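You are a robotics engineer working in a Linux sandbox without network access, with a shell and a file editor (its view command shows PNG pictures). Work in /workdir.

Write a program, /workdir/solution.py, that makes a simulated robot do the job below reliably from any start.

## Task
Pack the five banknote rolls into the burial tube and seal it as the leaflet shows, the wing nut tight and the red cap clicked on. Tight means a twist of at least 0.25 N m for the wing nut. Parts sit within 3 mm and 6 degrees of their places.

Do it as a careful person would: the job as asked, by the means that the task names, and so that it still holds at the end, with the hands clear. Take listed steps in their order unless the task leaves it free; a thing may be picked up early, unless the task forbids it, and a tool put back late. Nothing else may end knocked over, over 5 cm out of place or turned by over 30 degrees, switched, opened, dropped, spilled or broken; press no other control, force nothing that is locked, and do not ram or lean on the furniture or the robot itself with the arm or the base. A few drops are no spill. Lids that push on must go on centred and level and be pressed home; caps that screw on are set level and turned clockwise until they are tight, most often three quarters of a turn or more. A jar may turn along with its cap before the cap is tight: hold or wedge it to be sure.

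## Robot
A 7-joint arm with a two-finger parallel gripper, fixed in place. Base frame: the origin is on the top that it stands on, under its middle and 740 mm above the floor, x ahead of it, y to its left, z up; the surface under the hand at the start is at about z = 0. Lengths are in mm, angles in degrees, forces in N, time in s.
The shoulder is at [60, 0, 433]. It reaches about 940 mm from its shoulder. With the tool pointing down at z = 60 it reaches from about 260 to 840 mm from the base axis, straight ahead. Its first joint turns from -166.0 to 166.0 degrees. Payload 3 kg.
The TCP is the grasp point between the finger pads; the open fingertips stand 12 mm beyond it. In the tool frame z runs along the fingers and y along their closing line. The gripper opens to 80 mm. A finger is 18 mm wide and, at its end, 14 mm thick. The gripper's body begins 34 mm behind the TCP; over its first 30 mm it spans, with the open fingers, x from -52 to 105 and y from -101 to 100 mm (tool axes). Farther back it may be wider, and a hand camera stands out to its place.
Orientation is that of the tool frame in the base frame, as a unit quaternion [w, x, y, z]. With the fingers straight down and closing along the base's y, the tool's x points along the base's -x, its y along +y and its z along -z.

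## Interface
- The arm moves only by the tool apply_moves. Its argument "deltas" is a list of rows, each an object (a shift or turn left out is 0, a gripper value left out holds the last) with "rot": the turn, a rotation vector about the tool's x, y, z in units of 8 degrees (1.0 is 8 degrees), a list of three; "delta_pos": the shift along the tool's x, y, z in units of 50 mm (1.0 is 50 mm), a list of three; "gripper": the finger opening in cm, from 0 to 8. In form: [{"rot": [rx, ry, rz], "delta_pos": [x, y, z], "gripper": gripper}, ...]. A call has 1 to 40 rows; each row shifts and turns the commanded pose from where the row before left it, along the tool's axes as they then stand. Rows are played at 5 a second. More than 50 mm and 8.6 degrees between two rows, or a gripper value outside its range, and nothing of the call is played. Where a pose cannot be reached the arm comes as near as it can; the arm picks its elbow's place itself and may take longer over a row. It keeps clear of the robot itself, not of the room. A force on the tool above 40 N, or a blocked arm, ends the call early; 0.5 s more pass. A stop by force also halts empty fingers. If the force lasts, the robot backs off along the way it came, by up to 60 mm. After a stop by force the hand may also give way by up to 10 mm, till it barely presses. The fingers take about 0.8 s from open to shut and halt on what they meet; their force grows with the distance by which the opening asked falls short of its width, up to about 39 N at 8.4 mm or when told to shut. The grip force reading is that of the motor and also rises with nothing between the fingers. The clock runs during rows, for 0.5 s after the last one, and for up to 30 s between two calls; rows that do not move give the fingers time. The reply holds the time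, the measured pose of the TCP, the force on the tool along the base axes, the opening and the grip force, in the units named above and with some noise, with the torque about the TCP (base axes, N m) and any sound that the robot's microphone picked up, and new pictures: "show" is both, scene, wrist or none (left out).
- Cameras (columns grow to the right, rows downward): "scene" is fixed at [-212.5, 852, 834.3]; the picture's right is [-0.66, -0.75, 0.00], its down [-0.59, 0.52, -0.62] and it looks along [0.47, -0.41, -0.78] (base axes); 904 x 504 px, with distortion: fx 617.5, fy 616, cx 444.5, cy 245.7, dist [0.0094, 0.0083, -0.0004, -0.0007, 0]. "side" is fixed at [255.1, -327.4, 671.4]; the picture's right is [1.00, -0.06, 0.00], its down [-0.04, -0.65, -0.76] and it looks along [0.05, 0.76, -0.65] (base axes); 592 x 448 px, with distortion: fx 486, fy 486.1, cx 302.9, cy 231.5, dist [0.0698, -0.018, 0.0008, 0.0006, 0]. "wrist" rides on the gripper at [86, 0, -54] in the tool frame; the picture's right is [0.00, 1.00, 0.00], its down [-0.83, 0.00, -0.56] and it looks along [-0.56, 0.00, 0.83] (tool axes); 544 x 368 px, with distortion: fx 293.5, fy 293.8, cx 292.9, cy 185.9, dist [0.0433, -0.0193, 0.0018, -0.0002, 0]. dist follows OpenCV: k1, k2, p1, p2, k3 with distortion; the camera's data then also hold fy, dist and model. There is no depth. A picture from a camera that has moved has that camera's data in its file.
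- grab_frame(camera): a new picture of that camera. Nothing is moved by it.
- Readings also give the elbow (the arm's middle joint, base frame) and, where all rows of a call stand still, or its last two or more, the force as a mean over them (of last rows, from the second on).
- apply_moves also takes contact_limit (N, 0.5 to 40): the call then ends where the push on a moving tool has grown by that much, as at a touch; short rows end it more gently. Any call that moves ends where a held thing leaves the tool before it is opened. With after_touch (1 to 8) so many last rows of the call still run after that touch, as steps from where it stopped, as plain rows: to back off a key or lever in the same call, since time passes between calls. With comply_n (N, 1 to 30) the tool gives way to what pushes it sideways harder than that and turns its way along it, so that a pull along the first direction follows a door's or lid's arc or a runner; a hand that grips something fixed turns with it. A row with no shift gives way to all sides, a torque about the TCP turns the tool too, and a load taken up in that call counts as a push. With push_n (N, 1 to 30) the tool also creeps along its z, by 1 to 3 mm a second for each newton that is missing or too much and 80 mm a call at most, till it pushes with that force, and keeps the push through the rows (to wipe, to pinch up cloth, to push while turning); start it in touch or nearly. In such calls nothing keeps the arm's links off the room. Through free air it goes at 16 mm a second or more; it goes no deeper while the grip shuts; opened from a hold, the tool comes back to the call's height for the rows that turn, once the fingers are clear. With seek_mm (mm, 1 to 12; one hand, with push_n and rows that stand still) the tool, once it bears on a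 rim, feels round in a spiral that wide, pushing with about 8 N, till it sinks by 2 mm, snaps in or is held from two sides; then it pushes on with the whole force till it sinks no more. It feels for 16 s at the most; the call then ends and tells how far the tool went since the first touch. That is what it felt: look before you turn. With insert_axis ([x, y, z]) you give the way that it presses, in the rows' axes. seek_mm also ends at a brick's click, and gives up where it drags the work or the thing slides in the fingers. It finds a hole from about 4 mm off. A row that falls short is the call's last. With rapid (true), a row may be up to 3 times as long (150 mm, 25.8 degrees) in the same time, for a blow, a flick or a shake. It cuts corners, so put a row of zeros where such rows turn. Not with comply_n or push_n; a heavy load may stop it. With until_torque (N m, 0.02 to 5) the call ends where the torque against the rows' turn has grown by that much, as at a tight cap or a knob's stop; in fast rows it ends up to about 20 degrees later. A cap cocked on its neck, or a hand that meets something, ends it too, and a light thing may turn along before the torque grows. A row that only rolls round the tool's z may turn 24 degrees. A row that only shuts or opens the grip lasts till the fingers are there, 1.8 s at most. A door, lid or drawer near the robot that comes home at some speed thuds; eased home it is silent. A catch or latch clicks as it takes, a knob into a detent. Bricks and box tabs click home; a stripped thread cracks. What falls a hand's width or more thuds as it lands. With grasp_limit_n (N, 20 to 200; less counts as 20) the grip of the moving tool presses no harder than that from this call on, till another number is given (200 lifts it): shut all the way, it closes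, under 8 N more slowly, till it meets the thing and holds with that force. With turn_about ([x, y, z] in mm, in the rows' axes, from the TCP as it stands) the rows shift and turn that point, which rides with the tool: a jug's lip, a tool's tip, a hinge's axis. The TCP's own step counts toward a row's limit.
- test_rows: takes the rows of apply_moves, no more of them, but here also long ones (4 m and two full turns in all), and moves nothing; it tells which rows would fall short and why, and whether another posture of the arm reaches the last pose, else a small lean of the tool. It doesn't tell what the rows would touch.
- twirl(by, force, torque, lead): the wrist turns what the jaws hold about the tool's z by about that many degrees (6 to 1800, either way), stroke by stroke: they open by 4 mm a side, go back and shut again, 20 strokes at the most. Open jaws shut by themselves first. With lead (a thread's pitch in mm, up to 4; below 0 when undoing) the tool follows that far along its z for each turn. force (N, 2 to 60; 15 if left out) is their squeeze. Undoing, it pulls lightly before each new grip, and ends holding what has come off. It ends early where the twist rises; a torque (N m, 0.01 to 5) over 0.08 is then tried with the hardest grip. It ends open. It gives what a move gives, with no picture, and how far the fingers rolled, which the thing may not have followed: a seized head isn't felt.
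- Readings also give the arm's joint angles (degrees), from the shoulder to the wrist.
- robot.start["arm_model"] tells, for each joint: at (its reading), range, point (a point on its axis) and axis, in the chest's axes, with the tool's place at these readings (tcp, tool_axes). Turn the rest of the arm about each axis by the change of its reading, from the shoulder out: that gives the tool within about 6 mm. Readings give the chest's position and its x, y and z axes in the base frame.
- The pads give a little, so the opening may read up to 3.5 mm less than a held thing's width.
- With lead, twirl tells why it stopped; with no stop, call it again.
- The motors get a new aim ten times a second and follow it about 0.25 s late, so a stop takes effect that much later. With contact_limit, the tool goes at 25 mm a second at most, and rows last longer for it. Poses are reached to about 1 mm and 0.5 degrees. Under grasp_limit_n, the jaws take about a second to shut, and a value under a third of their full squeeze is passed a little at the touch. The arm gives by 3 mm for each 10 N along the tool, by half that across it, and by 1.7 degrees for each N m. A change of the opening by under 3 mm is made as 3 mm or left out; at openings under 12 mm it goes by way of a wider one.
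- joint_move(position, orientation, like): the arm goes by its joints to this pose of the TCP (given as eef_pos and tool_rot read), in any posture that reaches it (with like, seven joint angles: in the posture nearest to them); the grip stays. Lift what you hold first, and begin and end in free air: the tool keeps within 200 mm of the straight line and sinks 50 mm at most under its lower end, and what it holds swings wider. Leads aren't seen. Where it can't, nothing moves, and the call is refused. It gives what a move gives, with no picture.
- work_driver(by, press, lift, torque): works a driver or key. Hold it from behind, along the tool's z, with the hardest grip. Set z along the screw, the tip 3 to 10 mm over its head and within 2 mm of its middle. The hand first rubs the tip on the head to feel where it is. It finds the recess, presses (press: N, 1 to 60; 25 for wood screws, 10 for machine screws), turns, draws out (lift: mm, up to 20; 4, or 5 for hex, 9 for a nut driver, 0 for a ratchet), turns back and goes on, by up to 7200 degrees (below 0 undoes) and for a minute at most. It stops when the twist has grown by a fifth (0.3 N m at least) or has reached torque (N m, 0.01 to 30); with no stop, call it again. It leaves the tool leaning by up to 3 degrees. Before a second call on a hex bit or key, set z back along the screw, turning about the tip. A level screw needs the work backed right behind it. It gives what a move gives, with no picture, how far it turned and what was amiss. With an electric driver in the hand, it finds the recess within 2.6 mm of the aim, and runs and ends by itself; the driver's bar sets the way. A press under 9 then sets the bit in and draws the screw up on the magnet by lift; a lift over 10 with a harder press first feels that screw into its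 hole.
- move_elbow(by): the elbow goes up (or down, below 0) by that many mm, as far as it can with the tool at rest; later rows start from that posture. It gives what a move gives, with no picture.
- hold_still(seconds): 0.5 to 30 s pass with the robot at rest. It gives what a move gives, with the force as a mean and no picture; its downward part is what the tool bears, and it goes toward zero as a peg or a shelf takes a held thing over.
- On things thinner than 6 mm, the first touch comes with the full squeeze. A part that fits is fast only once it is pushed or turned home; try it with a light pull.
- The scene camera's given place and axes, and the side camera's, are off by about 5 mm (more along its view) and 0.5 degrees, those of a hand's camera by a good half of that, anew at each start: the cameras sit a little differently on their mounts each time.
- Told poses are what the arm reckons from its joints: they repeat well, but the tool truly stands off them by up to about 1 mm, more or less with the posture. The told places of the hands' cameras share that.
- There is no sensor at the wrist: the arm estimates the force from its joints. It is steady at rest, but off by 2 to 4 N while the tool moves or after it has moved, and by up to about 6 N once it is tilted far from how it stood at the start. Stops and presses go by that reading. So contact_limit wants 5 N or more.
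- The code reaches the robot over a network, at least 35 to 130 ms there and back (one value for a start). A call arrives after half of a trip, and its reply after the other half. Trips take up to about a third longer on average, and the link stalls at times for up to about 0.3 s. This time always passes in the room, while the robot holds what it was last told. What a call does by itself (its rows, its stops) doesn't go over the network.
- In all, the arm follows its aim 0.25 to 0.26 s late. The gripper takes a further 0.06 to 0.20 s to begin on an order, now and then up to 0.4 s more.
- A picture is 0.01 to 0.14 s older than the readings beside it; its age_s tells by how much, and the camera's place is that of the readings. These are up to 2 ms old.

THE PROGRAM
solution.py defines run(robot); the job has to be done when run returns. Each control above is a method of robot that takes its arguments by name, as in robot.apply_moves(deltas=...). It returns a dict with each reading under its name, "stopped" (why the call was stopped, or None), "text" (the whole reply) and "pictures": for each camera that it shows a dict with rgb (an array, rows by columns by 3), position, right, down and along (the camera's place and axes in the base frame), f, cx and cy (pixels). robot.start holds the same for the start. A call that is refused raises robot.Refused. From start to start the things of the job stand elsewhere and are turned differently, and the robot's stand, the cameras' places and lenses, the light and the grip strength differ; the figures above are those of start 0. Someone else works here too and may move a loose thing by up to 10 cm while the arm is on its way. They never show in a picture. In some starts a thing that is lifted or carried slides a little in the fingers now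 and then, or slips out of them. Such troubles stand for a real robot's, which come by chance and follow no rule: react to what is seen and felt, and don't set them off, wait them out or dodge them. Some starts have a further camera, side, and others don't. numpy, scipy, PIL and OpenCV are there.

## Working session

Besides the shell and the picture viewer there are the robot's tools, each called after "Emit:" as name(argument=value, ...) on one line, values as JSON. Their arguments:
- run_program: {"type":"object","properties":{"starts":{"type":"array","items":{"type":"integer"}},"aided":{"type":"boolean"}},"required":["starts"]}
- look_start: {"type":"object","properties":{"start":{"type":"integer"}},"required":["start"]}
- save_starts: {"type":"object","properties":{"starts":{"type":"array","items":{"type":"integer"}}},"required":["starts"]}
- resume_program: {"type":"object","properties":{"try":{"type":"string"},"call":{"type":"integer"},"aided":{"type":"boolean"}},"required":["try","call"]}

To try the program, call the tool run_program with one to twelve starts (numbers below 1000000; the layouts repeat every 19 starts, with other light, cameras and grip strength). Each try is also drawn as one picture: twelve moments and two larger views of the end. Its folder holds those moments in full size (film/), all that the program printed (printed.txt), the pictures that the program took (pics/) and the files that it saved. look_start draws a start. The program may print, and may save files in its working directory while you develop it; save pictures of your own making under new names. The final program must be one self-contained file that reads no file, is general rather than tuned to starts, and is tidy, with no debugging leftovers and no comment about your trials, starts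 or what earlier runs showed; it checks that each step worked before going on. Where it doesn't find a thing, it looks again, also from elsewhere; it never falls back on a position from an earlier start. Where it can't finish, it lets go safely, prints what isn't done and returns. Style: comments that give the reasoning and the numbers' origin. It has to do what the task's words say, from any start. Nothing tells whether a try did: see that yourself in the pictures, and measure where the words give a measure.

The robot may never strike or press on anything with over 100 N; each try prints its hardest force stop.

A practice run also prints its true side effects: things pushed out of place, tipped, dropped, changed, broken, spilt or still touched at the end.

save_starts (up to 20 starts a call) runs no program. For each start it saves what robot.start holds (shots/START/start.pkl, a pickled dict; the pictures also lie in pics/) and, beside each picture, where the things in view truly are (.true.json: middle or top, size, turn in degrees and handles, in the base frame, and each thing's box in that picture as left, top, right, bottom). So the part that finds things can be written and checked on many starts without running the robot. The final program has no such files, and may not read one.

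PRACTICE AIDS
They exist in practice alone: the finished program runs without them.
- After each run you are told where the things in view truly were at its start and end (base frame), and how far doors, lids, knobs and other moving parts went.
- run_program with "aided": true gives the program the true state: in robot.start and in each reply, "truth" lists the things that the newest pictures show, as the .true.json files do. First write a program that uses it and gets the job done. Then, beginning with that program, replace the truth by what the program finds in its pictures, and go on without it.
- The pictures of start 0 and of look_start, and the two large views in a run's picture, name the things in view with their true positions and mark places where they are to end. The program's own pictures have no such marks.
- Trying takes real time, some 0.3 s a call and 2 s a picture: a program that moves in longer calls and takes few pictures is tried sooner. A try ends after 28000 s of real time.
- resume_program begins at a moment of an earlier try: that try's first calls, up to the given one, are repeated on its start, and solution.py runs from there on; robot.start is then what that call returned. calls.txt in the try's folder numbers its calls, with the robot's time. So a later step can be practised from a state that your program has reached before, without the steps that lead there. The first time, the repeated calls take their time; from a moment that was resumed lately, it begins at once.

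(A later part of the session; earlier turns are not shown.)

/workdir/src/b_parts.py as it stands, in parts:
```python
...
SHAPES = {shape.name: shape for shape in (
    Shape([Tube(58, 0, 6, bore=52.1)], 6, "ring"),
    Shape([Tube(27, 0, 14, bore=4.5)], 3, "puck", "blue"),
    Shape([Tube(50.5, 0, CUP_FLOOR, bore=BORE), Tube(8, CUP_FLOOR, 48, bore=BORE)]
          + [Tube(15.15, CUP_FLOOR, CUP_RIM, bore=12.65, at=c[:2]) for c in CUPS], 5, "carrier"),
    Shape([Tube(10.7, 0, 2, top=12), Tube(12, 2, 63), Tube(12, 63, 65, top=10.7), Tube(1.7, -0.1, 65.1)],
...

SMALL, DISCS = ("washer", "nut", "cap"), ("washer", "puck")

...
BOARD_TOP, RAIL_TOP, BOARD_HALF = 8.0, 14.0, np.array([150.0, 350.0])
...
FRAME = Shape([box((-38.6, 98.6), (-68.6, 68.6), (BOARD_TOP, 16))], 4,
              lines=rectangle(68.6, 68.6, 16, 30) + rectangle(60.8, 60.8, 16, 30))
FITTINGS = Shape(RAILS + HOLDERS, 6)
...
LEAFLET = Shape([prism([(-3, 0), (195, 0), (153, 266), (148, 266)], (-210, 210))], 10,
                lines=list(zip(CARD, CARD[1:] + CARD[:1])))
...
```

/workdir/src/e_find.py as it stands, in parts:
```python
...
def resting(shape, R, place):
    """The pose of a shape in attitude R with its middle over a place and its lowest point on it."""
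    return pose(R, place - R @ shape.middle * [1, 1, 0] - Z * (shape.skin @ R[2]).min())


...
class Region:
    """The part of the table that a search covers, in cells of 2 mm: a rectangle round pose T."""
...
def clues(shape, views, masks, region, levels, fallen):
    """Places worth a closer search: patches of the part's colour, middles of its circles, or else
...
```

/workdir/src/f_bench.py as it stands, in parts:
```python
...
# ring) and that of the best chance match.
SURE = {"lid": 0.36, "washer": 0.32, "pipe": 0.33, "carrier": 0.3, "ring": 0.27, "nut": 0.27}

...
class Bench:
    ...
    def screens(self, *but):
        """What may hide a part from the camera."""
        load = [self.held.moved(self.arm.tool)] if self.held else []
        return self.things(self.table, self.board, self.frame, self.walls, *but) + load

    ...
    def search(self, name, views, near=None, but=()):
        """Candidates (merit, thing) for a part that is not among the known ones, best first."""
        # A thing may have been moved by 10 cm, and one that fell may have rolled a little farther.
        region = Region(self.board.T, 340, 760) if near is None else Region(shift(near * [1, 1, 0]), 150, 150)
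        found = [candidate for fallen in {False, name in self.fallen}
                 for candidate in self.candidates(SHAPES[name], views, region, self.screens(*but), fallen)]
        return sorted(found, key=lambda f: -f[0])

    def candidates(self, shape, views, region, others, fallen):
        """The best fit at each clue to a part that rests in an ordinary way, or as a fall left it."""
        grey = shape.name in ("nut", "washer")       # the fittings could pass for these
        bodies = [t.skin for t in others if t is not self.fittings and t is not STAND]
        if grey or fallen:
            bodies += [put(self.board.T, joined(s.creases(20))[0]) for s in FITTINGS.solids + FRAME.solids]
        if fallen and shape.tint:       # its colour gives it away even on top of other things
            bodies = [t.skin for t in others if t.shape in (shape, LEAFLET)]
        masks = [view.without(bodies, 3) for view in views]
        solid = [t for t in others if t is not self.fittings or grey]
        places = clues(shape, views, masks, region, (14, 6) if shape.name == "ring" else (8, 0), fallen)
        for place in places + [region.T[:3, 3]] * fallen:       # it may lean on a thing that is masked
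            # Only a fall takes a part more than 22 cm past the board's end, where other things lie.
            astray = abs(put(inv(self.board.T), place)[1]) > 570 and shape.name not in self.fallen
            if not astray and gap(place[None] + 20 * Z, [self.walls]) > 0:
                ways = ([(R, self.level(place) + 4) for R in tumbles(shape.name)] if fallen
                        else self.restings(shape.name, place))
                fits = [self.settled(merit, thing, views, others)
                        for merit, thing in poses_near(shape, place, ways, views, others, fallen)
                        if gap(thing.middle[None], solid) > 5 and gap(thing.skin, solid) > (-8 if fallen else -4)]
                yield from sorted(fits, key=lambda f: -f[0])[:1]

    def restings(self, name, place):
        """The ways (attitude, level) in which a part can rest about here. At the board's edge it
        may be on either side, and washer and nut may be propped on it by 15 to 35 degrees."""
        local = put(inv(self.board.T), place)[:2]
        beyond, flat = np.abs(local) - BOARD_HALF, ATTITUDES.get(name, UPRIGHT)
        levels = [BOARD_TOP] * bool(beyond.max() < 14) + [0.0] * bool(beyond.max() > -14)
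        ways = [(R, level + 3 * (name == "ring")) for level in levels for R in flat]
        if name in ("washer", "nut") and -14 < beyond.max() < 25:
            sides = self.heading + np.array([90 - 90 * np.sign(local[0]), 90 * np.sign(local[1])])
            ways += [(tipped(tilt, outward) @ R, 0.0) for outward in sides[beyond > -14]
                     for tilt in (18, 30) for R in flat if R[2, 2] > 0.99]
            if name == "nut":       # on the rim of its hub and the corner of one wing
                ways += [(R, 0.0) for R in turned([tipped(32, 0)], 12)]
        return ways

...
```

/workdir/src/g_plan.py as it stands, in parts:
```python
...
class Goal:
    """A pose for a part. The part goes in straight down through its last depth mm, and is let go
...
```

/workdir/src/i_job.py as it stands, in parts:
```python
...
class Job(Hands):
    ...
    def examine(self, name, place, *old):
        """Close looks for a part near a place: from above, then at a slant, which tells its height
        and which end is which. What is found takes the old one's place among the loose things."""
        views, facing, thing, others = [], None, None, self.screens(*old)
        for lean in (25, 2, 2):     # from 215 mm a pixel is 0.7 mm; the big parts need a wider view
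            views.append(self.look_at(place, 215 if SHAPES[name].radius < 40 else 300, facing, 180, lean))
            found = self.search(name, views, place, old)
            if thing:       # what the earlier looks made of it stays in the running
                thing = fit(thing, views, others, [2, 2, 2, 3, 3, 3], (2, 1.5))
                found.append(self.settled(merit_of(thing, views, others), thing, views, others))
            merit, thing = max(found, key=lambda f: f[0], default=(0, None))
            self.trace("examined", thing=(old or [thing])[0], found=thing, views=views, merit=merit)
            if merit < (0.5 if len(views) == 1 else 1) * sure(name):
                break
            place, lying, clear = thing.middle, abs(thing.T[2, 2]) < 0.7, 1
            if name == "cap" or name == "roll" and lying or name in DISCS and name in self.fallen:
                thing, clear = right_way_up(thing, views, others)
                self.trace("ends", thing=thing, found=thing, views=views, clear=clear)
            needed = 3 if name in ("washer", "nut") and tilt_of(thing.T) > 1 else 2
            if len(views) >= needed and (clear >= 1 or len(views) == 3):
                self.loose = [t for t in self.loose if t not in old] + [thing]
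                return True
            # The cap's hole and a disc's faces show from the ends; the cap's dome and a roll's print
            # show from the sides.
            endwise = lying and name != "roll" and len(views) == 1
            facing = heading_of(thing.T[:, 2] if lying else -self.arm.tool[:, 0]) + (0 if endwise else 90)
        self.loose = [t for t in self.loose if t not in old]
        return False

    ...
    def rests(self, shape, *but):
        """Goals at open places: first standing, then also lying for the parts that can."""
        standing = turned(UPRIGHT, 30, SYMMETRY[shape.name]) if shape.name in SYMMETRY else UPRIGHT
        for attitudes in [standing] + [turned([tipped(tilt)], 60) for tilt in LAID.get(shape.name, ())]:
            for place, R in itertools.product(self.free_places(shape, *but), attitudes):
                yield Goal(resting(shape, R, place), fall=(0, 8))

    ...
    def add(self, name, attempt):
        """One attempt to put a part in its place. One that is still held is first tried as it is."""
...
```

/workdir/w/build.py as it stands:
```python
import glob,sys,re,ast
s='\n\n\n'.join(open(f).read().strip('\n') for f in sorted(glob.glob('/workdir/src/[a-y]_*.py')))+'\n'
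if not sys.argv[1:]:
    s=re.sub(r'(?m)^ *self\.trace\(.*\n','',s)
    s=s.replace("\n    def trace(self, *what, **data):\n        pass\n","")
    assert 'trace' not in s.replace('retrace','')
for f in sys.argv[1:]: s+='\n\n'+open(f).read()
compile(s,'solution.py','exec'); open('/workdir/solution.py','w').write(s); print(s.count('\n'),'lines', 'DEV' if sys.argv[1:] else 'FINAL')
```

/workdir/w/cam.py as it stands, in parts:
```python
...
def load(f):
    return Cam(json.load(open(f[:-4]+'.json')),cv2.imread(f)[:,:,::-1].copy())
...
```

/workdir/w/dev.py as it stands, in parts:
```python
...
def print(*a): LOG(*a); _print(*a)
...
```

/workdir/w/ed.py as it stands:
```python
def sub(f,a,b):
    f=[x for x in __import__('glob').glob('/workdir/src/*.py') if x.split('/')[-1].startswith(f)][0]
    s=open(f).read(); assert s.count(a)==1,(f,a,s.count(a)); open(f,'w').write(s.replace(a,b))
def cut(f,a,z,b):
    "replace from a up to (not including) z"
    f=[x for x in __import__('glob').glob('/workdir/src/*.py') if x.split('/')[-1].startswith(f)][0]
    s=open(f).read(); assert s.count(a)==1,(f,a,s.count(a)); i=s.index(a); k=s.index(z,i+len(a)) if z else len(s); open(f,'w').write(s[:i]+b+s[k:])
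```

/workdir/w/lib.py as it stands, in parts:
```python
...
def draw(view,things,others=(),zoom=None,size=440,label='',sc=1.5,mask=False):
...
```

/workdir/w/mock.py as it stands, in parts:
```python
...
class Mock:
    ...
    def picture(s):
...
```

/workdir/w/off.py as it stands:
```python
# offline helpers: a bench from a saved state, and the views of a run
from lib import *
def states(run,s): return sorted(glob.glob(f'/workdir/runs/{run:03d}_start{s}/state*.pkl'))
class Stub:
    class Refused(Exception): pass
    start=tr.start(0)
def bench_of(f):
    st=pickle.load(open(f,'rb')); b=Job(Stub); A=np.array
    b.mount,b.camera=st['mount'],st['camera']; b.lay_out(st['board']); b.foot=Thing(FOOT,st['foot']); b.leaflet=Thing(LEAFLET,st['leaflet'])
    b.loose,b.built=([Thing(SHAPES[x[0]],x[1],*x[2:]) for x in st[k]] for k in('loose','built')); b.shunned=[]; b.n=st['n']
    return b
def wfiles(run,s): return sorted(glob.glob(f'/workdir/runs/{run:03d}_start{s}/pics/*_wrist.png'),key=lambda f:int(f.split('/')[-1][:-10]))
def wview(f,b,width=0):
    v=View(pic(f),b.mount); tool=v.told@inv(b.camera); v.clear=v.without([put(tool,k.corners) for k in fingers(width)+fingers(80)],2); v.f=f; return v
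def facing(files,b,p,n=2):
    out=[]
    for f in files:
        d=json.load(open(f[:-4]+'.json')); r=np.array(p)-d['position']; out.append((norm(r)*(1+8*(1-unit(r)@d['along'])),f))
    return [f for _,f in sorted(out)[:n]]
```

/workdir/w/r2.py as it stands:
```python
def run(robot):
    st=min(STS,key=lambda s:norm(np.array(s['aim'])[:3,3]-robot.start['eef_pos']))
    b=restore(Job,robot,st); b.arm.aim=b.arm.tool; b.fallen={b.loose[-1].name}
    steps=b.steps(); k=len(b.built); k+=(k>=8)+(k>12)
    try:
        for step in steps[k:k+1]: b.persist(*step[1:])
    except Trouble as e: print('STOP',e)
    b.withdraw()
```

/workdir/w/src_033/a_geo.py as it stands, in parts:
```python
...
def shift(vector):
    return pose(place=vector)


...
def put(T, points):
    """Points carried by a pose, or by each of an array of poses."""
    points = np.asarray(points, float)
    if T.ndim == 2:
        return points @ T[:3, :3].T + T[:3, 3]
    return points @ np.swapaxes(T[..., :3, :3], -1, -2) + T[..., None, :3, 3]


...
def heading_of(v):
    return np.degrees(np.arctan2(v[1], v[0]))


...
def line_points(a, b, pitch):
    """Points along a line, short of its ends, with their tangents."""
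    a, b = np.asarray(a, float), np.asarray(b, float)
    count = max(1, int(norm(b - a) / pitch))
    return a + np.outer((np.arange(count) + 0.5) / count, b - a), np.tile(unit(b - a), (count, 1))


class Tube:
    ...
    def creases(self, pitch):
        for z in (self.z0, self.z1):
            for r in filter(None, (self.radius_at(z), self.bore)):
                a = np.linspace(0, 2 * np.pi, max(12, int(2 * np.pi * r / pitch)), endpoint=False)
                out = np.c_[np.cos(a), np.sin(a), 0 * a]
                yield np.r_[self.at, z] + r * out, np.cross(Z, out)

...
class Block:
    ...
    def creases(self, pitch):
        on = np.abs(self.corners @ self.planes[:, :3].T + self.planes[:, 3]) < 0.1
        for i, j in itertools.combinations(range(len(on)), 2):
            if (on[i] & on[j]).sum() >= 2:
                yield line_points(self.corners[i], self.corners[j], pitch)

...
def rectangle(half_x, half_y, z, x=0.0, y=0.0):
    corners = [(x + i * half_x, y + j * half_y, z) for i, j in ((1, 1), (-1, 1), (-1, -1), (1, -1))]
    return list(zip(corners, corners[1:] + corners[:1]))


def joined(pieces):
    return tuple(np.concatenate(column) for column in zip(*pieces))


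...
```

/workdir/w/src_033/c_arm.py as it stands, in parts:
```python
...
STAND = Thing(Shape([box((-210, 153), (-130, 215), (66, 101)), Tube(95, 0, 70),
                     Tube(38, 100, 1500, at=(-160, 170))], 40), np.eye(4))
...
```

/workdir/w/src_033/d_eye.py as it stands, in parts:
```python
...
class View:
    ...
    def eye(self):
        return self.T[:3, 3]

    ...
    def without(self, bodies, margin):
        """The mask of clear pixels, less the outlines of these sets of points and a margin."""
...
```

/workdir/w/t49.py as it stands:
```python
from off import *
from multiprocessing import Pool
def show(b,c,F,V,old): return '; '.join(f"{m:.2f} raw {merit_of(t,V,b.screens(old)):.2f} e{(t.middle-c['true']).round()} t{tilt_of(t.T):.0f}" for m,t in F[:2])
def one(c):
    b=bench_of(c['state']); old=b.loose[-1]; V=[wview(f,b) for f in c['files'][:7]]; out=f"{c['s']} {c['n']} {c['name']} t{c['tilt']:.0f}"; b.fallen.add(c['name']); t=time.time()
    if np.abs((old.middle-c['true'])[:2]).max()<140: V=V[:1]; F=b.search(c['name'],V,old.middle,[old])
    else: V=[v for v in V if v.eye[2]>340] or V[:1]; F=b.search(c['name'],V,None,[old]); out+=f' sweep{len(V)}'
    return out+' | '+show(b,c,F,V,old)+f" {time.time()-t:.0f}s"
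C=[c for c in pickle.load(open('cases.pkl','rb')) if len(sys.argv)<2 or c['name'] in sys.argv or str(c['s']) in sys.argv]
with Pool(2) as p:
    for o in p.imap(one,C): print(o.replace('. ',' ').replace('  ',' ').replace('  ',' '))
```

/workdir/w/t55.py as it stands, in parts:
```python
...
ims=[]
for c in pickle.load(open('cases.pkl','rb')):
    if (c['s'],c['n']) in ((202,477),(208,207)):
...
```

```bash
cd /workdir/runs; cat > /workdir/w/lg.sh <<'E'
for d in "$@"; do echo "=== $d"; grep -vE " (stack|cups) " /workdir/runs/$d/log.txt | sed -E 's/ r\[[^]]*\]//; s/ F\[[^]]*\]//; s/ +/ /g' | cut -c1-130; done
E
sh /workdir/w/lg.sh 035_start203 036_start203 037_start210
```

```text
=== 035_start203
#66 155s examined p[ 368. -278.5 149. ] w0.0 g17.9 merit=0
#85 189s examined puck d[0. 0. 0.] merit=0.56
#85 189s ends puck d[0. 0. 0.] clear=1.3262431621551514
#87 195s examined puck d[0. 0. 0.] merit=0.64
#87 195s ends puck d[0. 0. 0.] clear=2.5877788066864014
#87 195s restage p[ 93.1 -347.8 146.9] w0.0 g17.2 place=[ 208.2 -256.7 36.4] take=26.21 leave=34.37 lean=149 w=54.0
#89 203s relocated puck d[-0. 0.1 0. ] merit=0.57 sights=0.52
#91 205s relocated puck d[-0. -0.2 0. ] merit=0.6 sights=1.0
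#94 210s gripped p[ 118.2 -334.3 16.8] w52.1 g21.3 off[-0.5 -0.2 0.2] 
#98 220s in hand puck d[ 0.7 -0.2 -0.2] E[1.2 0. 0. ] t96/96 merit=0.51
#100 224s lowered p[ 207.4 -258.7 43.8] w52.1 g21.9 off[0.3 0.2 4.7] lift=4.5
#104 229s examined puck d[ 5.4 -3.4 -0.7] E[ 0.6 -0.2 1. ] t90/90 merit=0.58
#104 229s ends puck d[0. 0. 0.] E[ 0.6 -0.2 1. ] t90/90 clear=0.0
#106 236s examined puck d[ 5.2 -3.5 -0.7] E[ 0.4 -0.3 1. ] t90/90 merit=0.62
#106 236s ends puck d[0. 0. 0.] E[ 0.4 -0.3 1. ] t90/90 clear=0.7533851861953735
#109 244s examined puck d[ 5.3 -3.5 -0.7] E[ 0.4 -0.2 1. ] t90/90 merit=0.58
#109 244s ends puck d[0. 0. 0.] E[ 0.4 -0.2 1. ] t90/90 clear=0.758765697479248
#109 244s plan puck p[ 267.8 -267.3 150.4] w62.0 g0.1 take=86.29 leave=57.35 lean=-58 w=54.0
#112 256s relocated puck d[-0.2 0.4 0. ] E[0.2 0.1 1. ] t90/90 merit=0.62 sights=1.0
#114 258s relocated puck d[ 0. -0.1 0. ] E[0.3 0. 1. ] t90/90 merit=0.62 sights=1.0
#117 263s gripped p[ 213.9 -247.7 38.6] w53.0 g21.7 off[-0.2 0. 0. ] 
#121 273s in hand puck d[-1. -1.5 0.7] E[-0.1 0.1 0.1] t0/0 merit=0.45
#123 275s in hand puck d[ 0.2 0.4 -0. ] E[ 0.6 -0.4 0.2] t0/0 merit=0.47
#125 282s lowered p[ 351.2 -197.4 78.3] w53.0 g21.4 off[ 0.3 -0.3 34.4] lift=35.55
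#128 287s placed puck d[-1.4 -1.9 0.1] E[-0.4 -0.2 0.1] t0/0 merit=0.0 sights=0.0 free=0.0 dz=4.0 tilt=0.04
#131 291s placed puck d[-0.8 -1. -0.1] E[ 0.3 0.7 -0.1] t0/0 merit=0.59 sights=0.91 free=0.61 dz=0.18 tilt=0.12
== puck at call 131
=== 036_start203
#114 247s examined carrier d[ 3.7 45.7 10.9] E[ 0.5 0.1 -0.7] t16/16 merit=0.57
#116 255s examined carrier d[ 3.3 45.7 12.1] E[0.1 0.1 0.6] t16/16 merit=0.53
#116 255s plan carrier p[ 377.9 -198.2 240.3] w0.0 g17.1 take=32.92 leave=26.23 lean=38 w=16.0
#118 267s relocated carrier d[-0.4 0.4 -0.9] E[-0.3 0.5 -0.3] t16/16 merit=0.64 sights=1.0
#120 269s relocated carrier d[ 0.1 0.2 -0.3] E[-0.2 0.7 -0.6] t16/16 merit=0.62 sights=0.97
#123 274s gripped p[ 399.8 -115.7 64.2] w14.6 g21.8 off[-0.2 -0.2 0.2] 
#127 280s in hand carrier d[ 0.5 0.1 -0.4] E[ 0.9 0.8 -0.6] t0/0 merit=0.56
#129 282s in hand carrier d[-0. -0. 0.1] E[ 1.1 1. -0.8] t0/0 merit=0.57
#131 290s lowered p[ 351.3 -199.1 106.3] w14.6 g22.0 off[-0.2 0.5 14.7] lift=14.69
#134 295s placed carrier d[-0.8 -0.5 -0.2] E[ 0.3 0.2 -0.2] t0/0 merit=0.58 sights=0.93 free=0.58 dz=-0.35 tilt=0.18
== carrier at call 134
=== 037_start210
#252 521s examined pipe d[139.8 171. 0. ] E[352.8 251.3 0.2] t90/90 merit=0.31
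#254 532s examined pipe d[222.3 199.2 10.7] E[435.3 279.5 10.9] t80/90 merit=0.3
#271 587s examined pipe d[0. 0. 0.] E[417.7 323.4 0.1] t90/90 merit=0.34
#273 596s examined pipe d[0. 0. 0.] E[511.7 240.1 -10.8] t108/90 merit=0.24
#275 608s examined pipe d[0. 0. 0.] E[144. 54.8 -4.2] t93/90 merit=0.31
#277 618s examined pipe d[0. 0. 0.] E[144.1 54.8 -4.8] t93/90 merit=0.17
#279 633s examined pipe d[0. 0. 0.] E[417.7 320.3 0.2] t90/90 merit=0.36
#281 641s examined pipe d[0. 0. 0.] E[304. 203.2 14.3] t105/90 merit=0.25
#297 694s examined pipe d[0. 0. 0.] E[0.2 0.2 0.2] t90/90 merit=0.69
#299 701s examined pipe d[0. 0. 0.] E[0. 0.2 0.2] t90/90 merit=0.63
#301 714s square p[ 219.6 -319.6 236.9] w0.0 g24.9 off=-13.3
The pipe is not yet as it should be.
#301 714s plan roll p[ 219.6 -319.6 236.9] w0.0 g24.9 take=26.45 leave=11.42 lean=34 w=24.0
#303 718s relocated roll d[-0.1 -1.4 0. ] E[-0.1 -1. -0.1] t0/0 merit=0.46 sights=0.97
#305 720s relocated roll d[0.4 0.5 0. ] E[ 0.3 -0.6 -0.1] t0/0 merit=0.48 sights=0.9
#308 724s gripped p[ 230.9 -316.5 111.3] w23.0 g24.3 off[ 0.3 -0.2 0.4] 
#311 729s in hand roll d[-0.2 0.7 0.7] E[-0.3 -0.1 1.5] t0/0 merit=0.44
#313 732s in hand roll d[-0.5 0.3 -0.2] E[-0.2 0.9 1.5] t2/0 merit=0.48
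#315 736s lowered p[ 230.6 -316.5 121.5] w23.0 g24.7 off[ 0. 0.2 11.2] lift=11.0
#318 739s cranked p[ 237.4 -311.1 122.4] w23.0 g24.8 off=-13.05
#322 745s placed roll d[ 1. -0.2 0.2] E[-0.4 -1.1 -0.3] t1/0 merit=0.47 sights=0.9 free=0.45 dz=0.82 tilt=2.32
#324 748s square p[ 220.8 -320.5 236.8] w79.6 g0.0 off=-1.78
#324 748s plan pipe p[ 220.8 -320.5 236.8] w79.6 g0.0 take=24.28 leave=23.26 lean=43 w=3.0
#326 757s relocated pipe d[-0.5 1.3 0. ] E[-0.5 1.5 0.2] t90/90 merit=0.47 sights=0.69
#328 759s relocated pipe d[-0.2 -0.1 -0. ] E[-0.7 1.4 0.2] t90/90 merit=0.44 sights=0.87
#331 765s gripped p[ 62.1 -492.6 65.6] w4.0 g32.3 off[-0.4 0.1 -0.2] 
#334 773s in hand pipe d[-0.4 -1. 0.4] E[ 0.3 -0.7 -0.6] t0/0 merit=0.42
#336 775s in hand pipe d[ 0.3 -0.1 0.3] E[ 0.3 -0.2 -0.3] t0/0 merit=0.45
 #339 STOP apply_moves: stopped in row 3: the force on the tool changed by as much as was asked; the commanded pose now lies on th
#339 786s lowered p[ 161.1 -305.8 130.1] w4.0 g32.5 off[-0.4 -0.5 0.4] lift=0.0
#342 791s placed pipe d[-1. -0.3 -1. ] E[-0.2 -0.9 -1. ] t0/0 merit=0.63 sights=0.7 free=0.62 dz=0.02 tilt=0.29
== pipe at call 342
```

```bash
cd /workdir/w; for k in relocated placed examined; do echo -n "$k: "; grep -h " $k pipe" ../runs/0[123]*/log.txt | grep -oE "merit=[0-9.]+" | cut -d= -f2 | sort -n | head -24 | tr '\n' ' '; echo; done; cat > t57.py <<'E'
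from off import *
b=bench_of('/workdir/runs/034_start210/state250.pkl'); b.loose.pop(); b.fallen.add('pipe'); F=wfiles(37,210); print(len(F))
V=[wview(f,b) for f in F]; print([int(v.eye[2]) for v in V[:22]]); k=[i for i,v in enumerate(V) if v.eye[2]>345][0]; V=V[k:k+7]
O=b.screens(); S=SHAPES['pipe']; p=np.array([c for c in pickle.load(open('cases.pkl','rb')) if c['s']==210 and c['name']=='pipe'][0]['true'])
bodies=[x.skin for x in O if x is not b.fittings and x is not STAND]+[put(b.board.T, joined(s.creases(20))[0]) for s in FITTINGS.solids + FRAME.solids]
M=[v.without(bodies,3) for v in V]
print([(q-p)[:2].round() for q in clues(S,V,M,Region(b.board.T,340,760),(8,0),True)])
for v,m in zip(V,M): v.clear=m
mos([draw(v,[],O,sc=.6,mask=True) for v in V],'m.png',4,gain=False)
E
OMP_NUM_THREADS=1 python3 t57.py
```

```text
relocated: 0.0 0.08 0.32 0.44 0.45 0.47 0.53 0.55 0.55 0.55 0.56 0.56 0.56 0.56 0.57 0.57 0.57 0.57 0.58 0.58 0.59 0.59 0.59 0.59 
placed: 0.0 0.0 0.0 0.0 0.0 0.0 0.0 0.0 0.0 0.0 0.02 0.03 0.04 0.05 0.05 0.06 0.07 0.07 0.08 0.08 0.08 0.08 0.08 0.1 
examined: 0.03 0.06 0.08 0.08 0.08 0.08 0.09 0.09 0.09 0.09 0.09 0.09 0.09 0.09 0.1 0.1 0.1 0.1 0.1 0.1 0.1 0.1 0.1 0.1 
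38
[360, 318, 420, 411, 420, 419, 419, 419, 411, 358, 318, 377, 314, 361, 319, 323, 420, 419, 419, 419, 419, 419]
[array([-27., 104.]), array([ 20., 328.]), array([134., 444.]), array([197., 137.]), array([183., 123.]), array([266.,  45.])]
```

View /workdir/w/m.png

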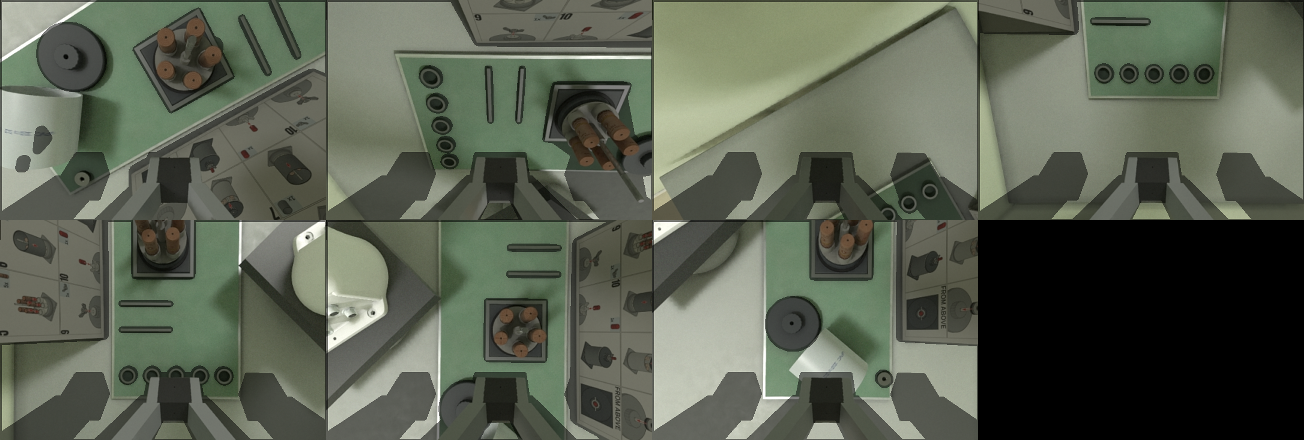

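```bash
cd /workdir/w; cat > e13.py <<'E'
from ed import *
sub('f_','"pipe": 0.33','"pipe": 0.39')
cut('f_','''        # A thing may have been moved by 10 cm''','''        found = [candidate''','''        # A thing may have been moved by 10 cm, and one that fell may have rolled farther.
        half = 280 if name in self.fallen else 150
        region = Region(self.board.T, 340, 760) if near is None else Region(shift(near * [1, 1, 0]), half, half)
''')
cut('f_','''        grey = shape.name in ("nut", "washer")''','''        places = clues(''','''        solid = [t for t in others if t is not self.fittings or shape.name in STEEL]
        masks = [view.without(self.decoys(shape, others, fallen), 3) for view in views]
''')
sub('f_','''    def candidates(''','''    def decoys(self, shape, others, fallen):
        """Sets of points on the known things that could pass for a part in a picture."""
        if fallen and shape.tint:       # its colour gives it away even on top of other things
            return [t.skin for t in others if t.shape in (shape, LEAFLET)]
        marks = [joined(s.creases(20))[0] for s in FITTINGS.solids + FRAME.solids if fallen or shape.name in STEEL]
        marks += [line_points(a, b, 20)[0] for a, b in rectangle(147, 347, BOARD_TOP) if fallen]
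        return ([t.skin for t in others if t not in (self.fittings, STAND)]
                + [put(self.board.T, points) for points in marks])

    def candidates(''')
sub('b_','SMALL, DISCS = ("washer", "nut", "cap"), ("washer", "puck")','SMALL, STEEL, DISCS = ("washer", "nut", "cap"), ("washer", "nut"), ("washer", "puck")')
sub('f_','if name in ("washer", "nut") and -14','if name in STEEL and -14')
sub('i_','needed = 3 if name in ("washer", "nut") and','needed = 3 if name in STEEL and')
sub('i_','''        views, facing, thing, others = [], None, None, self.screens(*old)
''','''        views, facing, period, thing, others = [], None, 180, None, self.screens(*old)
''')
sub('i_','else 300, facing, 180, lean))','else 300, facing, period, lean))')
cut('i_','''            # The cap's hole and a disc's faces''','''        self.loose = [t for t in self.loose if t not in old]
''','''            facing = heading_of(thing.T[:, 2] if lying else -self.arm.tool[:, 0]) + 90
            if lying and name in DISCS:         # first its top, then its underside
                facing, period = facing + 180 * len(views) - 90, 360
            elif lying and name == "cap" and len(views) == 1:       # first its hole, then its dome
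                facing -= 90
''')
sub('i_','''                yield Goal(resting(shape, R, place), fall=(0, 8))''','''                yield Goal(resting(shape, R, place), fall=(0, 2 if shape.name in DISCS and R[2, 2] < 0 else 8))''')
E
python3 e13.py; cd ..; python3 w/build.py w/dev.py w/state.py w/r2.py; cd w;  OMP_NUM_THREADS=1 timeout 560 python3 t49.py | cut -d';' -f1 | sed -E 's/ raw [0-9.]+//; s/\.\]/]/' | paste - - 
```

```text
2415 lines DEV
200 206 pipe t0 | 0.63 e[0 1 0] t0	200 239 lid t0 | 0.53 e[-1 0 -0] t0
200 257 lid t157 | 0.05 e[27 82 -8] t0 1s	201 214 pipe t90 sweep7 | 0.18 e[-137 640 18] t27
202 223 pipe t5 | 0.59 e[-0 -0 -1] t5	202 258 lid t5 | 0.51 e[-1 -1 -1] t5
202 275 lid t9 | 0.43 e[-0 -1 1] t9	202 392 washer t0 sweep1 | 0.58 e[-25 61 -0] t0
202 421 washer t180 | 0.57 e[-1 1 -0] t0	202 460 nut t0 | 0.38 e[-0 0 -0] t0
202 477 nut t0 | 0.47 e[-1 0 -0] t0	203 27 ring t16 | 0.45 e[ 1 0 -1] t15
203 110 carrier t16 | 0.57 e[ 0 0 -0] t16	204 27 ring t6 | 0.40 e[-0 1 -6] t0
204 63 puck t0 | 0.57 e[0 0 0] t0	204 103 carrier t0 | 0.63 e[-0 -0 0] t0
204 137 roll t90 sweep1 | 0.36 e[-8 4 12] t99	204 169 roll t0 | 0.49 e[-0 0 -0] t0
204 203 roll t90 sweep1 | 0.00 e[ 16 -303 26] t8 1s	204 237 roll t90 sweep1 | 0.55 e[316 -67 13] t101
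204 492 pipe t5 | 0.60 e[ 0 1 -1] t5	204 526 lid t0 | 0.54 e[-0 0 -0] t0
204 567 washer t0 | 0.60 e[-1 0 -0] t0	205 27 ring t4 | 0.30 e[ 4 5 -4] t0
205 63 puck t14 | 0.60 e[ 1 0 -0] t13	205 99 carrier t0 | 0.51 e[ 0 -1 0] t0
205 152 roll t0 | 0.49 e[-0 -1 -0] t0	205 257 roll t90 sweep5 | 3s
206 27 ring t6 | 0.44 e[ 0 -0 -1] t4	206 61 puck t0 | 0.54 e[1 0 0] t0
206 130 carrier t0 | 0.58 e[1 1 0] t0	206 241 roll t90 sweep1 | 0.00 e[-100 634 34] t8 1s
207 268 pipe t0 sweep7 | 0.64 e[ 0 -1 0] t0	207 315 lid t156 | 0.28 e[-6 -4 11] t41
208 207 pipe t34 | 0.48 e[-0 -1 -0] t34	209 25 ring t0 | 0.37 e[-1 0 0] t0
209 131 puck t0 | 0.59 e[ 0 -1 0] t0	209 166 carrier t16 | 0.52 e[-0 0 1] t16
209 255 roll t0 | 0.55 e[ 0 -0 -0] t0	209 328 roll t0 | 0.00 e[ -62 -125 5] t8 1s
209 388 roll t0 sweep1 | 0.48 e[-1 -0 -0] t0	209 511 pipe t0 | 0.65 e[0 1 0] t0
209 546 lid t159 | 0.21 e[ -39 -290 18] t53	210 248 pipe t90 sweep7 | 0.65 e[-0 0 0] t90
211 222 pipe t0 | 0.62 e[ 0 -0 0] t0	211 256 lid t0 sweep1 | 0.27 e[120 -22 -0] t0
211 273 lid t180 | 0.31 e[-1 -3 -0] t0	
```

Emit:
resume_program(try="034_start202", call=423, aided=true)

```text
start 202: the program ran to its end; ended at 994 s after 53 calls; force stops 0; side effects: tube pipe was dropped, not set down; tube lid was dropped, not set down; picture: runs/038_start202/film.png
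truly, at the start (base frame, mm): seal ring middle [388.0, 160.0, 17.0], turned -90.0 degrees; drying puck middle [218.0, 70.0, 15.0], turned -90.0 degrees; roll carrier middle [240.0, 170.0, 32.0], turned -90.0 degrees; orange banknote roll middle [208.0, 296.0, 41.0], turned 88.0 degrees; orange banknote roll middle [286.0, 394.0, 12.0], turned 0.0 degrees; orange banknote roll middle [342.0, 318.0, 41.0], turned -40.0 degrees; orange banknote roll middle [196.0, 344.0, 41.0], turned 3.0 degrees; orange banknote roll middle [440.0, 342.0, 41.0], turned -27.0 degrees; drain pipe middle [388.0, -160.0, 63.0], turned -90.0 degrees; tube lid middle [240.0, -175.0, 24.0], turned -90.0 degrees; sealing washer middle [413.0, -295.0, 13.0], turned -90.0 degrees; wing nut middle [393.0, -349.0, 19.0], turned -113.0 degrees; rod cap middle [480.0, -265.0, 7.0], turned 0.0 degrees; burial tube leaflet middle [582.0, 17.0, 133.0], turned -89.0 degrees; tube foot middle [348.0, 0.0, 101.0], turned -90.0 degrees; green parts board middle [318.0, 0.0, 8.0], turned -90.0 degrees
truly, at the end (base frame, mm): seal ring middle [347.0, 0.0, 21.0], turned -160.0 degrees; drying puck middle [348.0, -1.0, 39.0], turned -114.0 degrees; roll carrier middle [347.0, -1.0, 70.0], turned -89.0 degrees; orange banknote roll middle [319.0, -23.0, 83.0], turned -62.0 degrees; orange banknote roll middle [383.0, -1.0, 83.0], turned 115.0 degrees; orange banknote roll middle [358.0, 32.0, 83.0], turned -81.0 degrees; orange banknote roll middle [319.0, 19.0, 83.0], turned 34.0 degrees; orange banknote roll middle [358.0, -34.0, 83.0], turned -86.0 degrees; drain pipe middle [348.0, -1.0, 79.0], turned -59.0 degrees; tube lid middle [348.0, 0.0, 140.0], turned -74.0 degrees; sealing washer middle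 [348.0, -1.0, 161.0], turned -91.0 degrees; wing nut middle [393.0, -349.0, 19.0], turned -113.0 degrees; rod cap middle [480.0, -265.0, 7.0], turned 0.0 degrees; tube foot middle [348.0, 0.0, 101.0], turned -90.0 degrees; green parts board middle [318.0, 0.0, 8.0], turned -90.0 degrees; burial tube leaflet middle [582.0, 17.0, 133.0], turned -89.0 degrees
```

Emit:
resume_program(try="034_start208", call=209, aided=true)

```text
start 208: the program ran to its end; ended at 652 s after 63 calls; force stops 0; side effects: none; picture: runs/039_start208/film.png
truly, at the start (base frame, mm): seal ring middle [388.0, 160.0, 17.0], turned -90.0 degrees; drying puck middle [234.0, -36.0, 15.0], turned 87.0 degrees; roll carrier middle [240.0, 170.0, 32.0], turned -90.0 degrees; orange banknote roll middle [341.0, 314.0, 41.0], turned 0.0 degrees; orange banknote roll middle [215.0, 402.0, 12.0], turned -167.0 degrees; orange banknote roll middle [397.0, 340.0, 41.0], turned 169.0 degrees; orange banknote roll middle [263.0, 295.0, 41.0], turned -90.0 degrees; orange banknote roll middle [308.0, 397.0, 12.0], turned -176.0 degrees; drain pipe middle [388.0, -160.0, 63.0], turned -90.0 degrees; tube lid middle [240.0, -175.0, 24.0], turned -90.0 degrees; sealing washer middle [420.0, -338.0, 13.0], turned -51.0 degrees; wing nut middle [362.0, -331.0, 19.0], turned 76.0 degrees; rod cap middle [198.0, -334.0, 15.0], turned 66.0 degrees; burial tube leaflet middle [580.0, -46.0, 133.0], turned -90.0 degrees; tube foot middle [348.0, 0.0, 101.0], turned -90.0 degrees; green parts board middle [318.0, 0.0, 8.0], turned -90.0 degrees
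truly, at the end (base frame, mm): seal ring middle [347.0, 0.0, 21.0], turned -110.0 degrees; drying puck middle [347.0, 0.0, 39.0], turned 116.0 degrees; roll carrier middle [347.0, 0.0, 70.0], turned -79.0 degrees; orange banknote roll middle [323.0, -25.0, 83.0], turned 177.0 degrees; orange banknote roll middle [440.0, -27.0, 20.0], turned -10.0 degrees; orange banknote roll middle [364.0, -30.0, 83.0], turned 126.0 degrees; orange banknote roll middle [315.0, 15.0, 83.0], turned -77.0 degrees; orange banknote roll middle [351.0, 35.0, 83.0], turned 51.0 degrees; drain pipe middle [387.0, -211.0, 63.0], turned 68.0 degrees; tube lid middle [240.0, -175.0, 24.0], turned -90.0 degrees; sealing washer middle [420.0, -338.0, 13.0], turned -51.0 degrees; wing nut middle [362.0, -331.0, 19.0], turned 76.0 degrees; rod cap middle [198.0, -334.0, 15.0], turned 66.0 degrees; tube foot middle [347.0, 0.0, 101.0], turned -90.0 degrees; burial tube leaflet middle [583.0, -46.0, 133.0], turned -90.0 degrees; green parts board middle [318.0, 0.0, 8.0], turned -90.0 degrees
The pipe is not yet as it should be.
Trouble with the pipe: a roll is beyond the hand's reach.
Trouble with the pipe: a roll is beyond the hand's reach.
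Trouble with the pipe: a roll is beyond the hand's reach.
Trouble with the pipe: a roll is beyond the hand's reach.
Trouble with the pipe: a roll is beyond the hand's reach.
Trouble with the pipe: a roll is beyond the hand's reach.
STOP seven attempts with the pipe failed
```

Emit:
resume_program(try="034_start206", call=243, aided=true)

```text
start 206: the program ran to its end; ended at 623 s after 45 calls; force stops 0; side effects: none; picture: runs/040_start206/film.png
truly, at the start (base frame, mm): seal ring middle [388.0, 110.0, 17.0], turned -90.0 degrees; drying puck middle [218.0, 20.0, 15.0], turned -90.0 degrees; roll carrier middle [240.0, 120.0, 32.0], turned -90.0 degrees; orange banknote roll middle [461.0, 275.0, 41.0], turned 17.0 degrees; orange banknote roll middle [465.0, 229.0, 41.0], turned 133.0 degrees; orange banknote roll middle [331.0, 333.0, 12.0], turned 179.0 degrees; orange banknote roll middle [283.0, 338.0, 12.0], turned 178.0 degrees; orange banknote roll middle [206.0, 341.0, 12.0], turned 177.0 degrees; drain pipe middle [366.0, -183.0, 63.0], turned -90.0 degrees; tube lid middle [240.0, -225.0, 24.0], turned -90.0 degrees; sealing washer middle [197.0, -411.0, 9.0], turned 156.0 degrees; wing nut middle [223.0, -356.0, 19.0], turned 15.0 degrees; rod cap middle [435.0, -395.0, 16.0], turned 26.0 degrees; burial tube leaflet middle [583.0, -50.0, 133.0], turned -90.0 degrees; tube foot middle [348.0, -50.0, 101.0], turned -90.0 degrees; green parts board middle [318.0, -50.0, 8.0], turned -90.0 degrees
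truly, at the end (base frame, mm): seal ring middle [348.0, -49.0, 21.0], turned 172.0 degrees; drying puck middle [348.0, -50.0, 39.0], turned 49.0 degrees; roll carrier middle [348.0, -50.0, 70.0], turned -90.0 degrees; orange banknote roll middle [319.0, -29.0, 83.0], turned 36.0 degrees; orange banknote roll middle [320.0, -70.0, 83.0], turned -9.0 degrees; orange banknote roll middle [359.0, -84.0, 83.0], turned 150.0 degrees; orange banknote roll middle [385.0, -357.0, 20.0], turned 30.0 degrees; orange banknote roll middle [359.0, -16.0, 83.0], turned -6.0 degrees; drain pipe middle [364.0, -178.0, 63.0], turned -90.0 degrees; tube lid middle [240.0, -225.0, 24.0], turned -90.0 degrees; sealing washer middle [197.0, -411.0, 9.0], turned 156.0 degrees; wing nut middle [223.0, -356.0, 19.0], turned 15.0 degrees; rod cap middle [436.0, -394.0, 15.0], turned 10.0 degrees; tube foot middle [348.0, -50.0, 101.0], turned -90.0 degrees; burial tube leaflet middle [583.0, -50.0, 133.0], turned -90.0 degrees; green parts board middle [318.0, -50.0, 8.0], turned -90.0 degrees
```

Emit:
resume_program(try="034_start201", call=216, aided=true)

```text
start 201: the program ran to its end; ended at 866 s after 198 calls; force stops 0; side effects: none; picture: runs/041_start201/film.png
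truly, at the start (base frame, mm): seal ring middle [388.0, 160.0, 17.0], turned -90.0 degrees; drying puck middle [218.0, 70.0, 15.0], turned -90.0 degrees; roll carrier middle [240.0, 170.0, 32.0], turned -90.0 degrees; orange banknote roll middle [405.0, 346.0, 41.0], turned -45.0 degrees; orange banknote roll middle [277.0, 340.0, 41.0], turned -144.0 degrees; orange banknote roll middle [323.0, 327.0, 41.0], turned -176.0 degrees; orange banknote roll middle [512.0, 259.0, 12.0], turned 90.0 degrees; orange banknote roll middle [244.0, 395.0, 12.0], turned 178.0 degrees; drain pipe middle [388.0, -160.0, 63.0], turned -90.0 degrees; tube lid middle [240.0, -175.0, 24.0], turned -90.0 degrees; sealing washer middle [207.0, -297.0, 13.0], turned -179.0 degrees; wing nut middle [370.0, -327.0, 19.0], turned 2.0 degrees; rod cap middle [186.0, -336.0, 16.0], turned 24.0 degrees; tube foot middle [348.0, 0.0, 101.0], turned -90.0 degrees
truly, at the end (base frame, mm): seal ring middle [347.0, 0.0, 21.0], turned -130.0 degrees; drying puck middle [347.0, 0.0, 39.0], turned -99.0 degrees; roll carrier middle [348.0, 0.0, 70.0], turned -87.0 degrees; orange banknote roll middle [319.0, 18.0, 83.0], turned 5.0 degrees; orange banknote roll middle [360.0, -33.0, 83.0], turned 149.0 degrees; orange banknote roll middle [320.0, -22.0, 83.0], turned 53.0 degrees; orange banknote roll middle [383.0, 1.0, 83.0], turned -163.0 degrees; orange banknote roll middle [356.0, 34.0, 83.0], turned -1.0 degrees; drain pipe middle [347.0, 1.0, 79.0], turned -16.0 degrees; tube lid middle [240.0, -175.0, 24.0], turned -90.0 degrees; sealing washer middle [207.0, -297.0, 13.0], turned -179.0 degrees; wing nut middle [377.0, -324.0, 19.0], turned -73.0 degrees; rod cap middle [186.0, -337.0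, 15.0], turned -65.0 degrees; tube foot middle [347.0, 0.0, 101.0], turned -90.0 degrees; green parts board middle [318.0, 0.0, 8.0], turned -90.0 degrees; burial tube leaflet middle [588.0, 0.0, 133.0], turned -90.0 degrees
The pipe is not yet as it should be.
Trouble with the pipe: the roll is not where it was.
Trouble with the pipe: the hand did not arrive (None).
The roll is not on the table; it may have got to its place after all.
The pipe is not yet as it should be.
Trouble with the pipe: the fingers met something on the way to the pipe.
```

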